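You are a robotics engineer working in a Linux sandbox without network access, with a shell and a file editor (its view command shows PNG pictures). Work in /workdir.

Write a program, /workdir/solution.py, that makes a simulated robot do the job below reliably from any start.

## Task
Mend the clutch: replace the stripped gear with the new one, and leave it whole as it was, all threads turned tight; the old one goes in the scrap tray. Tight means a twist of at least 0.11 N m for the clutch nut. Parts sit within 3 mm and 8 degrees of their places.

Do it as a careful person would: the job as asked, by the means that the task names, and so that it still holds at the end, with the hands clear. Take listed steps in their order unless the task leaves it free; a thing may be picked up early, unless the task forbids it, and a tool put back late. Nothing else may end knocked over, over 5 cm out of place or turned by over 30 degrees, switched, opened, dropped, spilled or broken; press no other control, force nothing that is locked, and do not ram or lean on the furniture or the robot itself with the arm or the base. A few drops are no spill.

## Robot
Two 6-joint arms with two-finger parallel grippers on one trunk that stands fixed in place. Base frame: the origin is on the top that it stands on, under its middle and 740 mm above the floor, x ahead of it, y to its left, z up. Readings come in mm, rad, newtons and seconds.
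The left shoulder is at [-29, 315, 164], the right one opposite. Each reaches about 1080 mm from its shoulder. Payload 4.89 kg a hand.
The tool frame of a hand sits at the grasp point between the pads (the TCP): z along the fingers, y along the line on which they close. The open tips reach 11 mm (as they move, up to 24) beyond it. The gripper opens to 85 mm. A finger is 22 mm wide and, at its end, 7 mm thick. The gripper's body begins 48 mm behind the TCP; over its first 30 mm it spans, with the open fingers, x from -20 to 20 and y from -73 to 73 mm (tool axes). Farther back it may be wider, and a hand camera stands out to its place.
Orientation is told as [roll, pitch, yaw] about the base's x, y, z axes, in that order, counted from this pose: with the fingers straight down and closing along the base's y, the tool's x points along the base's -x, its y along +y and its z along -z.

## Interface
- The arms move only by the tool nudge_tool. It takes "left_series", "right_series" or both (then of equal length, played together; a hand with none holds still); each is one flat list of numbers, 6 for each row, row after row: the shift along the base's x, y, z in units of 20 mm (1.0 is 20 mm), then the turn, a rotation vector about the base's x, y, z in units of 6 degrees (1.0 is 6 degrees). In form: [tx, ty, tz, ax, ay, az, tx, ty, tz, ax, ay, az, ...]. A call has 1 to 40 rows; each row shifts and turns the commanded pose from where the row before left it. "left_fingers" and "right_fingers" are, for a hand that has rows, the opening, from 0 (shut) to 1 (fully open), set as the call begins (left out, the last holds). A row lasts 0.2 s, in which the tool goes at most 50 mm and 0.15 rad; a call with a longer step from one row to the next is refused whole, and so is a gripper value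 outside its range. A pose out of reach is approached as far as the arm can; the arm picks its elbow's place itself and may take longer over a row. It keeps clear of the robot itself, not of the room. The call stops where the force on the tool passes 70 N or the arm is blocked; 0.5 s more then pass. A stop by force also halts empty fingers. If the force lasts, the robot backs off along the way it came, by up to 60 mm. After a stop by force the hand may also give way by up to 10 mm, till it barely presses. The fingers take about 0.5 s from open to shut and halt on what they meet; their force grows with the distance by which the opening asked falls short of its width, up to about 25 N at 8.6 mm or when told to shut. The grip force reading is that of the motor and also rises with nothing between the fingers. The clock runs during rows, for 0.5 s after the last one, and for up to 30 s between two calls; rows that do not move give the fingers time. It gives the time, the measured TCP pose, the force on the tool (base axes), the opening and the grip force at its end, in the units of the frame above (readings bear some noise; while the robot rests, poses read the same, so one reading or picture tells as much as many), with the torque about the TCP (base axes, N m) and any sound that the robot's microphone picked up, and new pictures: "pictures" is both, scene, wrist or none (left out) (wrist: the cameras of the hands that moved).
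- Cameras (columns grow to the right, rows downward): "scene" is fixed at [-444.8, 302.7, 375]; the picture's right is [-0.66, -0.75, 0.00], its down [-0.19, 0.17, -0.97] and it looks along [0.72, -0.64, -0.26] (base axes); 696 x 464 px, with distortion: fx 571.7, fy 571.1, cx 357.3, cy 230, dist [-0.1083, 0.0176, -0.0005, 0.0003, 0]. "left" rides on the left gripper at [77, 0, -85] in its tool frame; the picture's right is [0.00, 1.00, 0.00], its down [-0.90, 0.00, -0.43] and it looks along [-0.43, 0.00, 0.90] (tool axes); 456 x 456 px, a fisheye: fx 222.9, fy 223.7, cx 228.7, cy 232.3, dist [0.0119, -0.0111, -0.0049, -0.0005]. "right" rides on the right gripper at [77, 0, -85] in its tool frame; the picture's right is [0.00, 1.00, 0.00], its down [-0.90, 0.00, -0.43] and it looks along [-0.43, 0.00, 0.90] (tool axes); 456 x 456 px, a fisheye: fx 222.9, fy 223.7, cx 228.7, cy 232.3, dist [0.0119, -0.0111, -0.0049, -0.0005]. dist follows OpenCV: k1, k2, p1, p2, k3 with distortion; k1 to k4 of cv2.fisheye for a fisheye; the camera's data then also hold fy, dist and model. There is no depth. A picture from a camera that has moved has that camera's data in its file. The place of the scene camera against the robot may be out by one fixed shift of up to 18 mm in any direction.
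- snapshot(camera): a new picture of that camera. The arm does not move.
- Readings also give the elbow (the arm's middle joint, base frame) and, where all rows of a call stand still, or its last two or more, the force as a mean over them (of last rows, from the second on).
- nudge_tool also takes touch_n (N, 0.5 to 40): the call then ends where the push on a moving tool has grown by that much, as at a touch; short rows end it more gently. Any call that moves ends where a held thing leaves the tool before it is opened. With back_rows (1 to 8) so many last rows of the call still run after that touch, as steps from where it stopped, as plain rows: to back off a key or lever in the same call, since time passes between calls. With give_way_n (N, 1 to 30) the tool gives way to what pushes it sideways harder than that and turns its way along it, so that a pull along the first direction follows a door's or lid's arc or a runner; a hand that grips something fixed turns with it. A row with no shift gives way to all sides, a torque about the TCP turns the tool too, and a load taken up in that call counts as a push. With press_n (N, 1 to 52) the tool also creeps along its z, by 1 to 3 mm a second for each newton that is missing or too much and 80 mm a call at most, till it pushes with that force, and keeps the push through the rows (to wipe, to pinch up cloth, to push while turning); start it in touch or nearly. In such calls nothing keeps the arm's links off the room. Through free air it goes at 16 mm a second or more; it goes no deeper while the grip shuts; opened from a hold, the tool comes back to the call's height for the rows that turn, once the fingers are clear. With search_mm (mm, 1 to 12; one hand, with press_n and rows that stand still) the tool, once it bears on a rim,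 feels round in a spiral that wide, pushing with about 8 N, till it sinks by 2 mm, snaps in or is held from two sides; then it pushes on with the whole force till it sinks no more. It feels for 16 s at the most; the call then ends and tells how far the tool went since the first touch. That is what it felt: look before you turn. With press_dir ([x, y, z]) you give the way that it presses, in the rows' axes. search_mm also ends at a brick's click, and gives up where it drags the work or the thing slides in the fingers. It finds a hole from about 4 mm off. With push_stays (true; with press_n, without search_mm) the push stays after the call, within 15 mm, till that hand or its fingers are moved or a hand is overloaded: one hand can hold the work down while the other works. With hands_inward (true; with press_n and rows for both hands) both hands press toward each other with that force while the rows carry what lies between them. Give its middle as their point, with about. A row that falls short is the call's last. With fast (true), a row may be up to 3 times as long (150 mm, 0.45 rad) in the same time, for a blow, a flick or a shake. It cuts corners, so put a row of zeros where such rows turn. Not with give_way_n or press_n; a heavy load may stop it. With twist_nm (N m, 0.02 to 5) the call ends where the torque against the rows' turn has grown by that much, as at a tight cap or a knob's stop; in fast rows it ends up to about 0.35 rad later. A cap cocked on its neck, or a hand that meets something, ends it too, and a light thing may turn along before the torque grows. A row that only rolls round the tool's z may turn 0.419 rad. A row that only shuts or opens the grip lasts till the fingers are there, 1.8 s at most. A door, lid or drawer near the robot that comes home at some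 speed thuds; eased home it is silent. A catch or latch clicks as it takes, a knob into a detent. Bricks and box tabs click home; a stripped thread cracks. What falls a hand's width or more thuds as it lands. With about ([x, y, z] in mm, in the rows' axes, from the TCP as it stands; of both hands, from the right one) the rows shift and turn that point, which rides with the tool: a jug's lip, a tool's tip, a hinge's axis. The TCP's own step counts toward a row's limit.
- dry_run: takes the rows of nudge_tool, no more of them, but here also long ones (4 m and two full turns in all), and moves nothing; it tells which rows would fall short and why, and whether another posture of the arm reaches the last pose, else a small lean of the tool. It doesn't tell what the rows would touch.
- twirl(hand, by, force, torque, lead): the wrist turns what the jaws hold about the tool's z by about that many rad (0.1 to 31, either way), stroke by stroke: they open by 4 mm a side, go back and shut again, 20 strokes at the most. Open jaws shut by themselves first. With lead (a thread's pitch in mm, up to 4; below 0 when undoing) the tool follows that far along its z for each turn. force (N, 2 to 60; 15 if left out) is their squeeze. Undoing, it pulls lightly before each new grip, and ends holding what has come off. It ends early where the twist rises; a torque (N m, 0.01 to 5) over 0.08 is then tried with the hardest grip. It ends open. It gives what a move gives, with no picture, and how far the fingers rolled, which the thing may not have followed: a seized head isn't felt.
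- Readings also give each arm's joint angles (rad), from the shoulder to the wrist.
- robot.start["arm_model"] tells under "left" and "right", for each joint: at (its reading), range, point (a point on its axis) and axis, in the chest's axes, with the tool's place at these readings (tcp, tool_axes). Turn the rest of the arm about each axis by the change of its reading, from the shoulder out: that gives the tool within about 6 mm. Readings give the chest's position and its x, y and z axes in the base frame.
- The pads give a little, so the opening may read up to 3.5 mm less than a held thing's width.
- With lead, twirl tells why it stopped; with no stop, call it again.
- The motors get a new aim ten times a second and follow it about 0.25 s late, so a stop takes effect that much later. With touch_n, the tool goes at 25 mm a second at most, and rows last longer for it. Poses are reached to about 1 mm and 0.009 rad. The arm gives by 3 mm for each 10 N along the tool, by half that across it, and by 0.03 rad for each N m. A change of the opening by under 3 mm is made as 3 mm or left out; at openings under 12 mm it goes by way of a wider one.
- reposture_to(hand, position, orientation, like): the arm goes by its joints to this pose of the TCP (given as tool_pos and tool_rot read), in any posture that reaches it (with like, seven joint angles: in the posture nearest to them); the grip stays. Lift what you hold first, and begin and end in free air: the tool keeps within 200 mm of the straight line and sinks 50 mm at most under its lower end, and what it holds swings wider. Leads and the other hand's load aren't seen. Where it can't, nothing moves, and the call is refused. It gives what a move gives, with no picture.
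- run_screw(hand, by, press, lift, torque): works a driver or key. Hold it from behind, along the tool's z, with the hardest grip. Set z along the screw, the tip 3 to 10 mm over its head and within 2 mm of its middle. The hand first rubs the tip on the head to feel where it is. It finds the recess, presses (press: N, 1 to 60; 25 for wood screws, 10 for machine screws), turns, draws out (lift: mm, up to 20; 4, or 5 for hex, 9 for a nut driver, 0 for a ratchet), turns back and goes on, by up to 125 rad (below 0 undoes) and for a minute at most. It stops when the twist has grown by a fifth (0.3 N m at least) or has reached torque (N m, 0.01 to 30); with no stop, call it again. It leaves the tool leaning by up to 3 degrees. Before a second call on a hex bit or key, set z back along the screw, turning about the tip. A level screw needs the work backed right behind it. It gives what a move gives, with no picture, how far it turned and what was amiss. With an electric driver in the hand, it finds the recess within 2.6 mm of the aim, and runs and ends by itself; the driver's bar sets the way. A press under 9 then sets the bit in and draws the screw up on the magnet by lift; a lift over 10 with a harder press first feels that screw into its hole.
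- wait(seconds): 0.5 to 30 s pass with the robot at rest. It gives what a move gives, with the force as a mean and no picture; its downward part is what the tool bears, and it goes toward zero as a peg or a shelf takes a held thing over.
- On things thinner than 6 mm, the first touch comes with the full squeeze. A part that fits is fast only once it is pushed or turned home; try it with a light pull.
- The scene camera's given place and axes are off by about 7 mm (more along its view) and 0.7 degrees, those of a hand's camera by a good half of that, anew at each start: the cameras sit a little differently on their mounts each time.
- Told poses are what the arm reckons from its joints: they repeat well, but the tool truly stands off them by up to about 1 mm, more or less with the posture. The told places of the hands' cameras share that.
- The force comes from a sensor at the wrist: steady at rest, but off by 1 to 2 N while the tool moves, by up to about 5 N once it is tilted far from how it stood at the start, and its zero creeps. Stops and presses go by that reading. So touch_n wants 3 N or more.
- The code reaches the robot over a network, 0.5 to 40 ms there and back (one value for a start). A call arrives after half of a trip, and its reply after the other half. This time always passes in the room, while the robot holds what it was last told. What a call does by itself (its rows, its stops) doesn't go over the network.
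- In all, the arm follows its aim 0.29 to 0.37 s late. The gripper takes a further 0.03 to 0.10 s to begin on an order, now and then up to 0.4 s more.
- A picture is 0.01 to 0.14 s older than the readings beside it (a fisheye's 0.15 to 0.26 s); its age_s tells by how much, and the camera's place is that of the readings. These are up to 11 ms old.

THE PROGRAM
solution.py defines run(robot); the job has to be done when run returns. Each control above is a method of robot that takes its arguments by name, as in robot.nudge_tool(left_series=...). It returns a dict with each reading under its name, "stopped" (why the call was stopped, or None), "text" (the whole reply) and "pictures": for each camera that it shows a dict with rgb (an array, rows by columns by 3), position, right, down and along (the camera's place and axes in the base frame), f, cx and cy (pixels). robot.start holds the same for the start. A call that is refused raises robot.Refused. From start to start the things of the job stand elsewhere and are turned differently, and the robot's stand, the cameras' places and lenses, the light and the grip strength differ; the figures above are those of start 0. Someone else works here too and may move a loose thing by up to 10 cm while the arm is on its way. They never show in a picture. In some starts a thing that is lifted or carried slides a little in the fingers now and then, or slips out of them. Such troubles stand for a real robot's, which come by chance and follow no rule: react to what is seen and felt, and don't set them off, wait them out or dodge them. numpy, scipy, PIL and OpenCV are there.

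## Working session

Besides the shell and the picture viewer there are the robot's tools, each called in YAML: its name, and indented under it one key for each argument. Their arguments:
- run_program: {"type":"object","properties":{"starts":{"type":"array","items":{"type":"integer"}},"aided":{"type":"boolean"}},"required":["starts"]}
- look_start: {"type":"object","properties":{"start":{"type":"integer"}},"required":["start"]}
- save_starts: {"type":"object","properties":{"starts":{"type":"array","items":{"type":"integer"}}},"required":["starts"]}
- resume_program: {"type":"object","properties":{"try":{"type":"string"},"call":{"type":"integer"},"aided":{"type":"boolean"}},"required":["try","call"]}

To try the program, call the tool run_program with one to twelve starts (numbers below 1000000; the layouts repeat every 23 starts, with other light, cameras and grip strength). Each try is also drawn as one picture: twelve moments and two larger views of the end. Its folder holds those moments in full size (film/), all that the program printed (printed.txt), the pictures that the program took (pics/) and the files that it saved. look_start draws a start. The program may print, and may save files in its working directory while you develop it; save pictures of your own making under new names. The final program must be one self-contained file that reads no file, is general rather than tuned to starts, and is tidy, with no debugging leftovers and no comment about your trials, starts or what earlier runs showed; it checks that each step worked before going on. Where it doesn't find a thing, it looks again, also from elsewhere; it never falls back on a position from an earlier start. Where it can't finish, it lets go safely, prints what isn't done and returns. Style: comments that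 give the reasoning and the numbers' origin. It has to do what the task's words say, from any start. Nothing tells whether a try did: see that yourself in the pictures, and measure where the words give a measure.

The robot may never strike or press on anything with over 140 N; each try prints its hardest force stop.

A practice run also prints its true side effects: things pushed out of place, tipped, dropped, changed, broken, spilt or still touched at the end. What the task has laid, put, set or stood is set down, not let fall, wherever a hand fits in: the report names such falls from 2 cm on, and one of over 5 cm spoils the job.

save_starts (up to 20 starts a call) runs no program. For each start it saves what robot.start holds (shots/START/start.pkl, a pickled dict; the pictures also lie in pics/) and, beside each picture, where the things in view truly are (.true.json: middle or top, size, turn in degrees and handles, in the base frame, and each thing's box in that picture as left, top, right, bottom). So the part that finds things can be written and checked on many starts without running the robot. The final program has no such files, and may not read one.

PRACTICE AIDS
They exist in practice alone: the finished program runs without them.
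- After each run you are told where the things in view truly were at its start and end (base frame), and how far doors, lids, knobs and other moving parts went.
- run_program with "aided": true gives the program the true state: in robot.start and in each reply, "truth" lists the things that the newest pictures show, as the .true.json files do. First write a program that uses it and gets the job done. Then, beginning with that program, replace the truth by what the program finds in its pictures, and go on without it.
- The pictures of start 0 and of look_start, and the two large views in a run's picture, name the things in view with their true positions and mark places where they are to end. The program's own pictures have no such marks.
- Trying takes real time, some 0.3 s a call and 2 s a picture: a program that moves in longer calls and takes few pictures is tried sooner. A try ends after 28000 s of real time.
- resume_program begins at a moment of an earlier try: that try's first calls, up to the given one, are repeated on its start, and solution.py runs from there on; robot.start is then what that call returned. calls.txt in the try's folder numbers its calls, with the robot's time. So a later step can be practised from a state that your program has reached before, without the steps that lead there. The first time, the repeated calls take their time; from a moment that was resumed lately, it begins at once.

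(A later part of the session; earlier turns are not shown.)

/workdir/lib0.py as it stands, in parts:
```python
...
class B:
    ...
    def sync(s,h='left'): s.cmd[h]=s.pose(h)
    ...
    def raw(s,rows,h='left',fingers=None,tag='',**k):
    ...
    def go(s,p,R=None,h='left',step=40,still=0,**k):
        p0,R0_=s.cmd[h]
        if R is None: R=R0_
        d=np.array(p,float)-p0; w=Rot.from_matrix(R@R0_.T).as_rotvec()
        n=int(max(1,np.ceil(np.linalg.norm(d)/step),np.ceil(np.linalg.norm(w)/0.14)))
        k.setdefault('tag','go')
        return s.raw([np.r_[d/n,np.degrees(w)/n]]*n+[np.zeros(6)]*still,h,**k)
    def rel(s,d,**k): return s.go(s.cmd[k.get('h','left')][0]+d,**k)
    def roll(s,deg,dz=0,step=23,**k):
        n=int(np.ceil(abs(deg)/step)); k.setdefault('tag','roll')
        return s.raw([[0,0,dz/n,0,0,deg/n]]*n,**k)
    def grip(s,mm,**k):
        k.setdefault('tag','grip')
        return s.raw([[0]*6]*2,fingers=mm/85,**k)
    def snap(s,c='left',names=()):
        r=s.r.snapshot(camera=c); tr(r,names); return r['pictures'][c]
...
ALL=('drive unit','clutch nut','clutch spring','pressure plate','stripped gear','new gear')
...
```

resume_program:
  try: "runs/013_start0"
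  call: 403
  aided: true

```text
start 0: the program ran to its end; ended at 708 s after 71 calls; force stops 0; side effects: none; picture: runs/014_start0/film.png
truly, at the start (base frame, mm): drive unit middle [109.0, -219.0, 51.0], turned -76.0 degrees; new gear middle [155.0, -342.0, 17.0], turned -84.0 degrees; pressure plate middle [109.0, -221.0, 71.0], turned -76.0 degrees; clutch spring middle [109.0, -221.0, 85.0], turned -76.0 degrees; clutch nut middle [109.0, -221.0, 98.0], turned -76.0 degrees; stripped gear middle [109.0, -221.0, 62.0], turned -76.0 degrees; scrap tray top [200.0, -25.0, 4.0], turned -90.0 degrees; leaflet middle [382.0, -156.0, 133.0], turned -87.0 degrees; scrap tray middle [200.0, -25.0, 11.0], turned -90.0 degrees
truly, at the end (base frame, mm): drive unit middle [113.0, -219.0, 51.0], turned -121.0 degrees; new gear middle [112.0, -221.0, 61.0], turned -58.0 degrees; pressure plate middle [112.0, -221.0, 71.0], turned -123.0 degrees; clutch spring middle [112.0, -221.0, 85.0], turned -123.0 degrees; clutch nut middle [112.0, -221.0, 98.0], turned -132.0 degrees; stripped gear middle [205.0, -24.0, 8.0], turned -73.0 degrees; scrap tray top [203.0, -25.0, 4.0], turned -90.0 degrees; gear stand middle [155.0, -342.0, 9.0], turned -84.0 degrees; scrap tray middle [203.0, -25.0, 11.0], turned -90.0 degrees; leaflet middle [382.0, -156.0, 133.0], turned -87.0 degrees
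.0, 0), ('clutch nut', [110.0, -220.0, 99.0], -161.0, 0)]
   dz -0.7000000000000028 
press t 661.1 [110.7, -221.2, 114.1] [-0.002, 0.0, 1.065] F [-0.3, 2.44, 9.39] T [-0.05, 0.07, 0.01] w 21.1 24.5 q7 2.347 
turn t 664.6 [111.5, -220.8, 113.4] [0.002, 0.002, 2.646] F [2.2, 0.0, 8.9] T [-0.08, 0.11, 0.1] w 21.1 24.7 q7 -2.356 
       [('drive unit', [111.0, -219.0, 51.0], -73.0, 0), ('new gear', [111.0, -221.0, 61.0], -10.0, 0), ('clutch nut', [111.0, -221.0, 98.0], -71.0, 0)]
   dz -0.6999999999999886 
press t 672.9 [110.2, -219.8, 113.7] [0.0, -0.003, 1.07] F [0.64, 2.76, 8.49] T [0.05, 0.1, 0.02] w 21.1 24.8 q7 2.353 
turn t 676.9 [110.0, -221.2, 110.5] [0.007, 0.004, 2.647] F [-0.1, 0.1, 8.3] T [-0.03, 0.04, 0.11] w 21.1 24.2 q7 -2.353 
       [('drive unit', [108.0, -222.0, 51.0], 30.0, 0), ('new gear', [110.0, -221.0, 61.0], 94.0, 0), ('clutch nut', [110.0, -221.0, 98.0], 21.0, 0)]
   dz -3.200000000000003 
press t 685.4 [111.1, -219.8, 113.2] [0.0, 0.0, 1.066] F [-0.39, 2.96, 8.66] T [-0.01, 0.07, 0.02] w 21.6 25.1 q7 2.347 
turn t 688.9 [111.2, -220.3, 110.2] [0.002, 0.002, 2.639] F [1.5, -0.2, 8.8] T [-0.08, 0.04, 0.1] w 21.6 24.6 q7 -2.363 
       [('drive unit', [114.0, -223.0, 51.0], 125.0, 0), ('new gear', [113.0, -221.0, 61.0], -171.0, 0), ('clutch nut', [113.0, -221.0, 98.0], 116.0, 0)]
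   dz -3.0 
press t 697.2 [110.6, -220.1, 113.1] [-0.001, -0.001, 1.07] F [-0.35, 2.75, 9.04] T [0.04, 0.12, 0.05] w 21.6 24.7 q7 2.353 
turn t 700.7 [111.2, -220.7, 109.7] [0.005, 0.004, 2.643] F [0.1, 0.5, 6.6] T [0.05, -0.03, 0.11] w 21.1 24.5 q7 -2.36 
       [('drive unit', [113.0, -219.0, 51.0], -121.0, 0), ('new gear', [111.0, -221.0, 61.0], -58.0, 0), ('clutch nut', [112.0, -221.0, 98.0], -131.0, 0)]
   dz -3.3999999999999915 
still t 706.8 [110.5, -220.1, 106.7] [-0.002, -0.002, 1.068] F [0.52, 0.67, 0.66] T [-0.1, 0.07, 0.01] w 32.1 0.1 q7 2.351 
       [('drive unit', [113.0, -219.0, 51.0], -121.0, 0), ('new gear', [112.0, -221.0, 61.0], -58.0, 0), ('clutch nut', [112.0, -221.0, 98.0], -132.0, 0)]
grip t 707.9 [110.5, -220.1, 106.7] [-0.002, -0.002, 1.068] F [0.52, 0.67, 0.65] T [-0.13, 0.09, 0.03] w 32.1 0.1 q7 2.351 
       [('drive unit', [113.0, -219.0, 51.0], -121.0, 0), ('new gear', [112.0, -221.0, 61.0], -58.0, 0), ('pressure plate', [112.0, -221.0, 71.0], -123.0, 0), ('clutch spring', [112.0, -221.0, 85.0], -123.0, 0), ('clutch nut', [112.0, -221.0, 98.0], -132.0, 0), ('stripped gear', [205.0, -24.0, 8.0], -73.0, 0)]
real 154.37046122550964
```

```bash
cd /workdir && cut -c1-260 runs/014_start0/printed.txt | head -60
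```

```text
press t 577.5 [110.8, -220.9, 122.7] [-0.002, -0.002, 1.072] F [-0.05, 1.91, 9.44] T [0.1, 0.05, 0.02] w 22.0 25.0 q7 2.354 
turn t 581.0 [111.8, -220.7, 122.1] [0.004, 0.004, 2.639] F [2.0, -0.9, 9.3] T [0.01, 0.01, 0.01] w 22.0 24.6 q7 -2.363 
       [('drive unit', [111.0, -219.0, 51.0], -74.0, 0), ('new gear', [111.0, -221.0, 62.0], -10.0, 0), ('clutch nut', [111.0, -221.0, 104.0], 28.0, 0)]
   dz -0.6000000000000085 
press t 589.8 [110.0, -220.3, 118.7] [0.0, 0.002, 1.068] F [0.07, 2.47, 8.4] T [0.02, 0.01, 0.01] w 21.6 24.6 q7 2.351 
turn t 593.2 [110.6, -220.8, 117.9] [0.0, 0.003, 2.644] F [1.9, -0.2, 8.8] T [-0.07, 0.05, 0.03] w 21.6 24.6 q7 -2.356 
       [('drive unit', [110.0, -219.0, 51.0], -74.0, 0), ('new gear', [110.0, -221.0, 62.0], -10.0, 0), ('clutch nut', [110.0, -221.0, 103.0], 117.0, 0)]
   dz -0.7999999999999972 
press t 601.6 [109.8, -220.0, 117.6] [-0.002, -0.002, 1.066] F [-0.94, 2.75, 9.18] T [0.04, 0.0, 0.02] w 21.6 24.8 q7 2.349 
turn t 605.1 [109.6, -220.0, 116.7] [0.0, 0.002, 2.641] F [-1.9, -0.1, 9.5] T [-0.02, 0.06, 0.01] w 21.6 24.7 q7 -2.36 
       [('drive unit', [109.0, -218.0, 51.0], -74.0, 0), ('new gear', [110.0, -221.0, 62.0], -10.0, 0), ('clutch nut', [110.0, -220.0, 102.0], -154.0, 0)]
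   dz -0.8999999999999915 
press t 613.4 [111.3, -221.2, 117.0] [0.0, 0.001, 1.07] F [-1.74, 0.51, 8.69] T [-0.09, 0.15, 0.02] w 21.6 24.6 q7 2.351 
turn t 616.9 [111.5, -221.2, 116.3] [0.003, 0.0, 2.641] F [-1.9, -0.7, 9.7] T [-0.02, 0.11, 0.02] w 21.6 24.6 q7 -2.361 
       [('drive unit', [111.0, -219.0, 51.0], -73.0, 0), ('new gear', [111.0, -221.0, 62.0], -9.0, 0), ('clutch nut', [111.0, -221.0, 101.0], -65.0, 0)]
   dz -0.7000000000000028 
press t 625.2 [111.4, -219.9, 116.4] [-0.001, -0.002, 1.07] F [0.31, 2.72, 9.03] T [-0.06, 0.06, 0.0] w 21.6 25.4 q7 2.351 
turn t 628.7 [110.5, -219.4, 115.3] [0.002, -0.002, 2.642] F [-2.9, 3.0, 10.6] T [0.01, 0.07, 0.02] w 21.6 24.4 q7 -2.361 
       [('drive unit', [111.0, -218.0, 51.0], -73.0, 0), ('new gear', [112.0, -220.0, 62.0], -10.0, 0), ('clutch nut', [111.0, -220.0, 101.0], 23.0, 0)]
   dz -1.1000000000000085 
press t 637.5 [112.0, -221.1, 115.4] [-0.002, 0.0, 1.066] F [-0.24, 2.18, 8.84] T [-0.04, 0.03, 0.0] w 21.1 24.5 q7 2.347 
turn t 640.9 [112.6, -221.6, 114.6] [0.002, 0.004, 2.647] F [2.5, 0.8, 9.0] T [-0.1, 0.02, 0.01] w 21.1 24.7 q7 -2.356 
       [('drive unit', [112.0, -219.0, 51.0], -73.0, 0), ('new gear', [112.0, -221.0, 62.0], -10.0, 0), ('clutch nut', [112.0, -221.0, 100.0], 110.0, 0)]
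   dz -0.8000000000000114 
press t 649.3 [109.8, -220.2, 115.5] [-0.003, -0.002, 1.07] F [0.23, 2.5, 8.32] T [-0.02, 0.05, 0.02] w 21.1 25.3 q7 2.354 
turn t 652.8 [109.9, -220.3, 114.8] [0.001, -0.002, 2.644] F [0.2, 2.3, 8.7] T [0.0, 0.08, 0.01] w 21.1 24.3 q7 -2.356 
       [('drive unit', [109.0, -218.0, 51.0], -74.0, 0), ('new gear', [110.0, -220.0, 62.0], -10.0, 0), ('clutch nut', [110.0, -220.0, 99.0], -161.0, 0)]
   dz -0.7000000000000028 
press t 661.1 [110.7, -221.2, 114.1] [-0.002, 0.0, 1.065] F [-0.3, 2.44, 9.39] T [-0.05, 0.07, 0.01] w 21.1 24.5 q7 2.347 
turn t 664.6 [111.5, -220.8, 113.4] [0.002, 0.002, 2.646] F [2.2, 0.0, 8.9] T [-0.08, 0.11, 0.1] w 21.1 24.7 q7 -2.356 
       [('drive unit', [111.0, -219.0, 51.0], -73.0, 0), ('new gear', [111.0, -221.0, 61.0], -10.0, 0), ('clutch nut', [111.0, -221.0, 98.0], -71.0, 0)]
   dz -0.6999999999999886 
press t 672.9 [110.2, -219.8, 113.7] [0.0, -0.003, 1.07] F [0.64, 2.76, 8.49] T [0.05, 0.1, 0.02] w 21.1 24.8 q7 2.353 
turn t 676.9 [110.0, -221.2, 110.5] [0.007, 0.004, 2.647] F [-0.1, 0.1, 8.3] T [-0.03, 0.04, 0.11] w 21.1 24.2 q7 -2.353 
       [('drive unit', [108.0, -222.0, 51.0], 30.0, 0), ('new gear', [110.0, -221.0, 61.0], 94.0, 0), ('clutch nut', [110.0, -221.0, 98.0], 21.0, 0)]
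   dz -3.200000000000003 
press t 685.4 [111.1, -219.8, 113.2] [0.0, 0.0, 1.066] F [-0.39, 2.96, 8.66] T [-0.01, 0.07, 0.02] w 21.6 25.1 q7 2.347 
turn t 688.9 [111.2, -220.3, 110.2] [0.002, 0.002, 2.639] F [1.5, -0.2, 8.8] T [-0.08, 0.04, 0.1] w 21.6 24.6 q7 -2.363 
       [('drive unit', [114.0, -223.0, 51.0], 125.0, 0), ('new gear', [113.0, -221.0, 61.0], -171.0, 0), ('clutch nut', [113.0, -221.0, 98.0], 116.0, 0)]
   dz -3.0 
press t 697.2 [110.6, -220.1, 113.1] [-0.001, -0.001, 1.07] F [-0.35, 2.75, 9.04] T [0.04, 0.12, 0.05] w 21.6 24.7 q7 2.353 
turn t 700.7 [111.2, -220.7, 109.7] [0.005, 0.004, 2.643] F [0.1, 0.5, 6.6] T [0.05, -0.03, 0.11] w 21.1 24.5 q7 -2.36 
       [('drive unit', [113.0, -219.0, 51.0], -121.0, 0), ('new gear', [111.0, -221.0, 61.0], -58.0, 0), ('clutch nut', [112.0, -221.0, 98.0], -131.0, 0)]
   dz -3.3999999999999915 
still t 706.8 [110.5, -220.1, 106.7] [-0.002, -0.002, 1.068] F [0.52, 0.67, 0.66] T [-0.1, 0.07, 0.01] w 32.1 0.1 q7 2.351 
       [('drive unit', [113.0, -219.0, 51.0], -121.0, 0), ('new gear', [112.0, -221.0, 61.0], -58.0, 0), ('clutch nut', [112.0, -221.0, 98.0], -132.0, 0)]
grip t 707.9 [110.5, -220.1, 106.7] [-0.002, -0.002, 1.068] F [0.52, 0.67, 0.65] T [-0.13, 0.09, 0.03] w 32.1 0.1 q7 2.351 
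       [('drive unit', [113.0, -219.0, 51.0], -121.0, 0), ('new gear', [112.0, -221.0, 61.0], -58.0, 0), ('pressure plate', [112.0, -221.0, 71.0], -123.0, 0), ('clutch spring', [112.0, -221.0, 85.0], -123.0, 0), ('clutch nut', [112.0, -221.0, 98.0], -132.0, 0)
real 154.37046122550964
```

```bash
cd /workdir && sed -n '445,460p' runs/014_start0/calls.txt; head -3 runs/014_start0/calls.txt
```

```text
445 652.8 s nudge_tool
446 654.5 s nudge_tool
447 657.6 s nudge_tool
448 658.5 s nudge_tool
449 659.8 s nudge_tool
450 661.1 s nudge_tool
451 664.6 s nudge_tool
452 666.3 s nudge_tool
453 669.4 s nudge_tool
454 670.3 s nudge_tool
455 671.6 s nudge_tool
456 672.9 s nudge_tool
457 676.9 s nudge_tool
458 678.8 s nudge_tool
459 681.9 s nudge_tool
460 682.8 s nudge_tool
1 2.7 s nudge_tool
2 5.2 s nudge_tool
3 7.1 s nudge_tool
```

```bash
cd /workdir && cat > ex.py <<'EOF'
def run(robot):
    t0=time.time()
    b=B(robot)
    def st():
        print('      ',[(t['name'],t['centre'],t['yaw'],t['tilt']) for t in b.last['truth'] if t['name'] in('drive unit','clutch nut')])
    b.grip(0,tag=None)
    b.raw([[0]*6]*3,press_n=10,tag='press')
    b.roll(-150,press_n=10,tag='turn'); st()
    b.raw([[0]*6]*3,press_n=25,tag='press')
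    for i in range(20):
        b.raw([[0,0,0,0,0,-5]]*2+[[0]*6]*2,press_n=25,tag='t'); st()
        if 'crack' in b.last['text']: break
    b.grip(32); b.snap(names=ALL)
    print('real',time.time()-t0)
EOF
cat lib0.py ex.py > solution.py
```

```text
(no output)
```

resume_program:
  try: "runs/014_start0"
  call: 448
  aided: true

```text
start 0: the program ran to its end; ended at 694 s after 26 calls; force stops 0; side effects: none; picture: runs/015_start0/film.png
truly, at the start (base frame, mm): drive unit middle [109.0, -219.0, 51.0], turned -76.0 degrees; new gear middle [155.0, -342.0, 17.0], turned -84.0 degrees; pressure plate middle [109.0, -221.0, 71.0], turned -76.0 degrees; clutch spring middle [109.0, -221.0, 85.0], turned -76.0 degrees; clutch nut middle [109.0, -221.0, 98.0], turned -76.0 degrees; stripped gear middle [109.0, -221.0, 62.0], turned -76.0 degrees; scrap tray top [200.0, -25.0, 4.0], turned -90.0 degrees; leaflet middle [382.0, -156.0, 133.0], turned -87.0 degrees; scrap tray middle [200.0, -25.0, 11.0], turned -90.0 degrees
truly, at the end (base frame, mm): drive unit middle [113.0, -222.0, 51.0], turned -107.0 degrees; new gear middle [112.0, -224.0, 61.0], turned -110.0 degrees; pressure plate middle [112.0, -224.0, 71.0], turned -179.0 degrees; clutch spring middle [112.0, -224.0, 85.0], turned -179.0 degrees; clutch nut middle [112.0, -223.0, 98.0], turned -113.0 degrees; stripped gear middle [205.0, -24.0, 8.0], turned -73.0 degrees; scrap tray top [203.0, -25.0, 4.0], turned -90.0 degrees; gear stand middle [155.0, -342.0, 9.0], turned -84.0 degrees; scrap tray middle [203.0, -25.0, 11.0], turned -90.0 degrees; leaflet middle [382.0, -156.0, 133.0], turned -87.0 degrees
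'drive unit', [112.0, -221.0, 51.0], -97.0, 0), ('clutch nut', [112.0, -223.0, 98.0], -93.0, 0)]
t t 687.4 [111.2, -223.1, 91.9] [0.002, 0.009, 2.122] F [0.58, 0.42, 24.37] T [-0.1, 0.21, 0.16] w 21.1 24.7 q7 -2.88 
       [('drive unit', [112.0, -221.0, 51.0], -102.0, 0), ('clutch nut', [112.0, -223.0, 98.0], -103.0, 0)]
t t 688.9 [111.6, -223.0, 91.9] [0.003, 0.007, 1.951] F [1.06, 0.81, 24.49] T [-0.07, 0.13, 0.13] w 21.1 24.5 q7 -3.053 
       [('drive unit', [113.0, -221.0, 51.0], -107.0, 0), ('clutch nut', [112.0, -223.0, 98.0], -112.0, 0)]
t t 689.8 [111.4, -223.0, 91.9] [0.0, 0.009, 1.948] F [4.2, 1.2, 26.0] T [0.05, 0.22, 0.12] w 21.1 24.4 q7 -3.054 ['left hand out of reach, approached as far as the arm can: row 1 (row 1: joint 6 at its end (1 is at the shoulder); short by 0.0 mm and 0.07 rad)']
       [('drive unit', [113.0, -221.0, 51.0], -107.0, 0), ('clutch nut', [112.0, -223.0, 98.0], -113.0, 0)]
t t 690.7 [111.4, -223.0, 91.9] [0.0, 0.009, 1.946] F [4.2, 1.6, 26.9] T [0.05, 0.21, 0.08] w 21.1 24.1 q7 -3.056 ['left hand out of reach, approached as far as the arm can: row 1 (row 1: joint 6 at its end (1 is at the shoulder); short by 0.0 mm and 0.087 rad)']
       [('drive unit', [113.0, -221.0, 51.0], -107.0, 0), ('clutch nut', [112.0, -223.0, 98.0], -113.0, 0)]
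t t 691.6 [111.4, -223.0, 91.9] [0.0, 0.009, 1.946] F [4.4, 1.6, 26.8] T [0.04, 0.22, 0.07] w 21.1 24.1 q7 -3.056 ['left hand out of reach, approached as far as the arm can: row 1 (row 1: joint 6 at its end (1 is at the shoulder); short by 0.0 mm and 0.087 rad)']
       [('drive unit', [113.0, -221.0, 51.0], -107.0, 0), ('clutch nut', [112.0, -223.0, 98.0], -113.0, 0)]
t t 692.5 [111.3, -223.0, 91.9] [0.0, 0.009, 1.944] F [4.1, 1.5, 26.9] T [0.08, 0.19, 0.06] w 21.1 24.7 q7 -3.056 ['left hand out of reach, approached as far as the arm can: row 1 (row 1: joint 6 at its end (1 is at the shoulder); short by 0.0 mm and 0.087 rad)']
       [('drive unit', [113.0, -221.0, 51.0], -107.0, 0), ('clutch nut', [112.0, -223.0, 98.0], -113.0, 0)]
grip t 694.2 [111.4, -223.0, 91.9] [0.002, 0.009, 1.944] F [0.61, 0.25, 0.77] T [-0.03, 0.09, -0.01] w 32.1 0.1 q7 -3.058 
       [('drive unit', [113.0, -222.0, 51.0], -107.0, 0), ('new gear', [112.0, -224.0, 61.0], -110.0, 0), ('pressure plate', [112.0, -224.0, 71.0], -179.0, 0), ('clutch spring', [112.0, -224.0, 85.0], -179.0, 0), ('clutch nut', [112.0, -223.0, 98.0], -113.0, 0), ('stripped gear', [205.0, -24.0, 8.0], -73.0, 0)]
real 105.78498959541321
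```

```bash
cd /workdir && cut -c1-260 runs/015_start0/printed.txt | head -60
```

```text
press t 661.1 [111.0, -221.0, 114.4] [-0.002, 0.0, 1.064] F [-0.3, 2.44, 9.39] T [-0.05, 0.07, 0.01] w 21.1 25.4 q7 2.347 
turn t 663.4 [111.4, -220.3, 113.8] [-0.005, 0.0, -1.547] F [0.5, 2.3, 9.3] T [0.03, 0.1, 0.0] w 21.1 25.0 q7 -0.267 
       [('drive unit', [111.0, -219.0, 51.0], -73.0, 0), ('clutch nut', [111.0, -221.0, 99.0], 48.0, 0)]
press t 664.7 [111.2, -221.3, 107.0] [-0.003, -0.005, -1.55] F [0.07, 2.01, 12.79] T [-0.07, 0.07, 0.0] w 20.9 24.7 q7 -0.271 
t t 666.2 [111.2, -221.5, 97.2] [-0.002, -0.004, -1.726] F [-0.02, 0.42, 13.61] T [-0.06, 0.09, 0.02] w 20.9 24.5 q7 -0.447 
       [('drive unit', [111.0, -219.0, 51.0], -73.0, 0), ('clutch nut', [111.0, -221.0, 99.0], 37.0, 0)]
t t 667.7 [110.7, -221.3, 92.0] [0.0, -0.005, -1.897] F [-1.06, 1.21, 18.54] T [-0.01, -0.01, 0.03] w 20.9 24.7 q7 -0.616 
       [('drive unit', [111.0, -219.0, 51.0], -73.0, 0), ('clutch nut', [111.0, -221.0, 99.0], 27.0, 0)]
t t 669.2 [110.6, -221.3, 91.9] [0.003, -0.005, -2.07] F [-0.7, 2.91, 25.62] T [0.06, 0.28, 0.07] w 20.9 24.8 q7 -0.789 
       [('drive unit', [111.0, -219.0, 51.0], -73.0, 0), ('clutch nut', [111.0, -221.0, 99.0], 17.0, 0)]
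t t 670.7 [110.5, -221.3, 91.9] [0.002, -0.005, -2.243] F [-0.67, 2.81, 24.82] T [-0.04, 0.32, 0.1] w 20.9 25.7 q7 -0.962 
       [('drive unit', [111.0, -219.0, 51.0], -73.0, 0), ('clutch nut', [111.0, -221.0, 99.0], 7.0, 0)]
t t 672.2 [110.5, -221.2, 91.9] [0.002, -0.005, -2.417] F [-2.52, 4.6, 24.98] T [0.16, 0.19, 0.09] w 20.9 24.6 q7 -1.136 
       [('drive unit', [111.0, -219.0, 51.0], -74.0, 0), ('clutch nut', [111.0, -221.0, 99.0], -3.0, 0)]
t t 673.8 [110.8, -221.4, 91.8] [0.003, -0.002, -2.59] F [-0.95, 3.41, 24.88] T [0.16, 0.05, 0.13] w 20.9 24.5 q7 -1.309 
       [('drive unit', [111.0, -219.0, 51.0], -74.0, 0), ('clutch nut', [112.0, -221.0, 99.0], -13.0, 0)]
t t 675.3 [110.7, -221.3, 91.8] [0.002, -0.003, -2.77] F [-1.1, 2.54, 25.54] T [0.26, 0.16, 0.1] w 20.9 25.2 q7 -1.489 
       [('drive unit', [111.0, -219.0, 51.0], -74.0, 0), ('clutch nut', [112.0, -221.0, 99.0], -23.0, 0)]
t t 676.8 [110.7, -221.2, 91.8] [0.003, 0.0, -2.941] F [-0.86, 3.45, 24.94] T [0.07, 0.2, 0.11] w 20.9 24.6 q7 -1.66 
       [('drive unit', [111.0, -219.0, 51.0], -74.0, 0), ('clutch nut', [112.0, -221.0, 98.0], -33.0, 0)]
t t 678.3 [110.7, -221.1, 91.8] [0.005, 0.0, -3.114] F [-0.24, 3.64, 24.43] T [0.15, 0.12, 0.13] w 20.9 24.7 q7 -1.833 
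       [('drive unit', [111.0, -219.0, 51.0], -74.0, 0), ('clutch nut', [112.0, -221.0, 98.0], -43.0, 0)]
t t 679.8 [110.9, -221.8, 91.9] [0.006, 0.0, 2.998] F [-0.81, 2.49, 25.73] T [0.21, 0.16, 0.17] w 20.9 24.6 q7 -2.004 
       [('drive unit', [111.0, -220.0, 51.0], -79.0, 0), ('clutch nut', [112.0, -222.0, 98.0], -53.0, 0)]
t t 681.3 [111.3, -222.7, 92.0] [0.004, 0.002, 2.82] F [0.51, 1.25, 24.23] T [-0.04, 0.01, 0.14] w 20.9 25.0 q7 -2.182 
       [('drive unit', [112.0, -221.0, 51.0], -84.0, 0), ('clutch nut', [112.0, -223.0, 98.0], -63.0, 0)]
t t 682.8 [111.0, -222.6, 91.9] [0.005, 0.004, 2.644] F [0.55, 1.0, 25.52] T [0.04, 0.25, 0.12] w 20.9 24.4 q7 -2.358 
       [('drive unit', [112.0, -221.0, 51.0], -87.0, 0), ('clutch nut', [112.0, -223.0, 98.0], -73.0, 0)]
t t 684.4 [110.9, -222.8, 91.9] [0.005, 0.004, 2.468] F [-1.92, 0.59, 24.75] T [-0.08, 0.07, 0.18] w 20.9 24.2 q7 -2.534 
       [('drive unit', [112.0, -221.0, 51.0], -92.0, 0), ('clutch nut', [112.0, -223.0, 98.0], -83.0, 0)]
t t 685.9 [111.3, -222.8, 91.9] [0.004, 0.005, 2.293] F [0.74, 1.4, 24.61] T [-0.03, 0.17, 0.15] w 21.1 24.5 q7 -2.709 
       [('drive unit', [112.0, -221.0, 51.0], -97.0, 0), ('clutch nut', [112.0, -223.0, 98.0], -93.0, 0)]
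t t 687.4 [111.2, -223.1, 91.9] [0.002, 0.009, 2.122] F [0.58, 0.42, 24.37] T [-0.1, 0.21, 0.16] w 21.1 24.7 q7 -2.88 
       [('drive unit', [112.0, -221.0, 51.0], -102.0, 0), ('clutch nut', [112.0, -223.0, 98.0], -103.0, 0)]
t t 688.9 [111.6, -223.0, 91.9] [0.003, 0.007, 1.951] F [1.06, 0.81, 24.49] T [-0.07, 0.13, 0.13] w 21.1 24.5 q7 -3.053 
       [('drive unit', [113.0, -221.0, 51.0], -107.0, 0), ('clutch nut', [112.0, -223.0, 98.0], -112.0, 0)]
t t 689.8 [111.4, -223.0, 91.9] [0.0, 0.009, 1.948] F [4.2, 1.2, 26.0] T [0.05, 0.22, 0.12] w 21.1 24.4 q7 -3.054 ['left hand out of reach, approached as far as the arm can: row 1 (row 1: joint 6 at its end (1 is at the shoulder); short by 0.0 mm and 0.07 rad)
       [('drive unit', [113.0, -221.0, 51.0], -107.0, 0), ('clutch nut', [112.0, -223.0, 98.0], -113.0, 0)]
t t 690.7 [111.4, -223.0, 91.9] [0.0, 0.009, 1.946] F [4.2, 1.6, 26.9] T [0.05, 0.21, 0.08] w 21.1 24.1 q7 -3.056 ['left hand out of reach, approached as far as the arm can: row 1 (row 1: joint 6 at its end (1 is at the shoulder); short by 0.0 mm and 0.087 rad
       [('drive unit', [113.0, -221.0, 51.0], -107.0, 0), ('clutch nut', [112.0, -223.0, 98.0], -113.0, 0)]
t t 691.6 [111.4, -223.0, 91.9] [0.0, 0.009, 1.946] F [4.4, 1.6, 26.8] T [0.04, 0.22, 0.07] w 21.1 24.1 q7 -3.056 ['left hand out of reach, approached as far as the arm can: row 1 (row 1: joint 6 at its end (1 is at the shoulder); short by 0.0 mm and 0.087 rad
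       [('drive unit', [113.0, -221.0, 51.0], -107.0, 0), ('clutch nut', [112.0, -223.0, 98.0], -113.0, 0)]
t t 692.5 [111.3, -223.0, 91.9] [0.0, 0.009, 1.944] F [4.1, 1.5, 26.9] T [0.08, 0.19, 0.06] w 21.1 24.7 q7 -3.056 ['left hand out of reach, approached as far as the arm can: row 1 (row 1: joint 6 at its end (1 is at the shoulder); short by 0.0 mm and 0.087 rad
       [('drive unit', [113.0, -221.0, 51.0], -107.0, 0), ('clutch nut', [112.0, -223.0, 98.0], -113.0, 0)]
grip t 694.2 [111.4, -223.0, 91.9] [0.002, 0.009, 1.944] F [0.61, 0.25, 0.77] T [-0.03, 0.09, -0.01] w 32.1 0.1 q7 -3.058 
       [('drive unit', [113.0, -222.0, 51.0], -107.0, 0), ('new gear', [112.0, -224.0, 61.0], -110.0, 0), ('pressure plate', [112.0, -224.0, 71.0], -179.0, 0), ('clutch spring', [112.0, -224.0, 85.0], -179.0, 0), ('clutch nut', [112.0, -223.0, 98.0], -113.0, 0
real 105.78498959541321
```

```bash
cd /workdir && cat > ex.py <<'EOF'
def run(robot):
    t0=time.time()
    b=B(robot)
    def st():
        print('      ',[(t['name'],t['centre'],t['yaw'],t['tilt']) for t in b.last['truth'] if t['name'] in('drive unit','clutch nut')])
    b.grip(0,tag=None)
    b.raw([[0]*6]*3,press_n=8,tag='press')
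    b.roll(-170,press_n=8,tag='turn'); st()
    b.grip(32); b.sync()
    b.go([111,-221,140],step=10); b.roll(170); b.grip(13)
    b.rel([0,0,-15],step=1,touch_n=3)
    for P in (30,45):
        b.raw([[0]*6]*3,press_n=P,tag='press')
        for i in range(10):
            b.raw([[0,0,0,0,0,-5]]*2+[[0]*6]*1,press_n=P,tag='t'); st()
            if 'crack' in b.last['text']: break
    b.rel([0,0,30],step=10); b.snap(names=ALL)
    print('real',time.time()-t0)
EOF
cat lib0.py ex.py > solution.py
```

```text
(no output)
```

resume_program:
  try: "runs/014_start0"
  call: 448
  aided: true

```text
start 0: the program ran to its end; ended at 704 s after 32 calls; force stops 0; side effects: none; picture: runs/016_start0/film.png
truly, at the start (base frame, mm): drive unit middle [109.0, -219.0, 51.0], turned -76.0 degrees; new gear middle [155.0, -342.0, 17.0], turned -84.0 degrees; pressure plate middle [109.0, -221.0, 71.0], turned -76.0 degrees; clutch spring middle [109.0, -221.0, 85.0], turned -76.0 degrees; clutch nut middle [109.0, -221.0, 98.0], turned -76.0 degrees; stripped gear middle [109.0, -221.0, 62.0], turned -76.0 degrees; scrap tray top [200.0, -25.0, 4.0], turned -90.0 degrees; leaflet middle [382.0, -156.0, 133.0], turned -87.0 degrees; scrap tray middle [200.0, -25.0, 11.0], turned -90.0 degrees
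truly, at the end (base frame, mm): drive unit middle [114.0, -219.0, 51.0], turned -79.0 degrees; new gear middle [114.0, -221.0, 61.0], turned -15.0 degrees; pressure plate middle [115.0, -221.0, 71.0], turned -80.0 degrees; clutch spring middle [115.0, -221.0, 85.0], turned -81.0 degrees; clutch nut middle [114.0, -221.0, 98.0], turned -100.0 degrees; stripped gear middle [205.0, -24.0, 8.0], turned -73.0 degrees; scrap tray top [203.0, -25.0, 4.0], turned -90.0 degrees; gear stand middle [155.0, -342.0, 9.0], turned -84.0 degrees; scrap tray middle [203.0, -25.0, 11.0], turned -90.0 degrees; leaflet middle [382.0, -156.0, 133.0], turned -87.0 degrees
9.0] [0.0, -0.007, -1.017] F [-3.0, 7.7, 44.6] T [0.22, 0.11, 0.12] w 9.2 1.6 q7 0.265 
       [('drive unit', [112.0, -220.0, 51.0], -75.0, 0), ('clutch nut', [112.0, -222.0, 98.0], -89.0, 0)]
t t 693.4 [110.4, -221.6, 128.9] [0.002, -0.01, -1.192] F [-2.0, 8.4, 44.0] T [0.29, 0.12, 0.27] w 8.8 0.1 q7 0.091 
       [('drive unit', [112.0, -220.0, 51.0], -75.0, 0), ('clutch nut', [112.0, -222.0, 98.0], -92.0, 0)]
t t 694.7 [110.4, -223.0, 129.0] [-0.002, -0.005, -1.363] F [-1.7, 7.7, 46.2] T [0.22, 0.24, 0.14] w 9.2 0.7 q7 -0.082 
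       [('drive unit', [112.0, -220.0, 51.0], -75.0, 0), ('clutch nut', [112.0, -222.0, 98.0], -93.0, 0)]
t t 696.0 [110.5, -223.5, 128.9] [-0.002, -0.01, -1.543] F [-2.1, 3.2, 45.6] T [0.22, 0.37, 0.15] w 9.7 2.2 q7 -0.26 
       [('drive unit', [112.0, -220.0, 51.0], -75.0, 0), ('clutch nut', [112.0, -222.0, 98.0], -93.0, 0)]
t t 697.3 [110.0, -224.4, 128.8] [-0.004, -0.016, -1.716] F [-3.5, 0.2, 42.8] T [0.16, 0.33, 0.19] w 9.7 1.6 q7 -0.435 
       [('drive unit', [112.0, -220.0, 51.0], -75.0, 0), ('clutch nut', [112.0, -222.0, 98.0], -94.0, 0)]
t t 698.6 [109.7, -225.1, 128.8] [0.0, -0.016, -1.888] F [-4.9, -0.9, 43.8] T [0.22, 0.32, 0.26] w 9.7 2.3 q7 -0.607 
       [('drive unit', [112.0, -220.0, 51.0], -75.0, 0), ('clutch nut', [112.0, -222.0, 98.0], -94.0, 0)]
t t 699.9 [108.9, -225.5, 129.2] [0.002, -0.012, -2.059] F [-7.5, -3.1, 44.6] T [0.31, 0.3, 0.29] w 9.7 1.7 q7 -0.777 
       [('drive unit', [112.0, -220.0, 51.0], -75.0, 0), ('clutch nut', [112.0, -222.0, 98.0], -95.0, 0)]
t t 701.2 [108.2, -225.4, 129.1] [0.005, -0.014, -2.236] F [-7.8, -1.4, 45.3] T [0.19, 0.22, 0.26] w 9.2 1.7 q7 -0.951 
       [('drive unit', [112.0, -220.0, 51.0], -75.0, 0), ('clutch nut', [113.0, -222.0, 98.0], -96.0, 0)]
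t t 702.6 [109.6, -224.6, 129.3] [0.002, -0.004, -2.404] F [0.7, 0.0, 2.1] T [-0.01, 0.07, 0.0] w 12.7 0.1 q7 -1.119 ['stopped in row 3 (left hand): the held thing left the tool; the commanded pose is now the measured one']
       [('drive unit', [114.0, -219.0, 51.0], -79.0, 0), ('clutch nut', [114.0, -221.0, 98.0], -100.0, 0)]
go t 703.9 [109.2, -224.1, 158.9] [0.003, -0.005, -2.404] F [0.4, -0.2, 0.9] T [0.05, 0.05, -0.03] w 13.2 0.0 q7 -1.119 
       [('drive unit', [114.0, -219.0, 51.0], -79.0, 0), ('new gear', [114.0, -221.0, 61.0], -15.0, 0), ('pressure plate', [115.0, -221.0, 71.0], -80.0, 0), ('clutch nut', [114.0, -221.0, 98.0], -100.0, 0), ('stripped gear', [205.0, -24.0, 8.0], -73.0, 0)]
real 40.37660884857178
```

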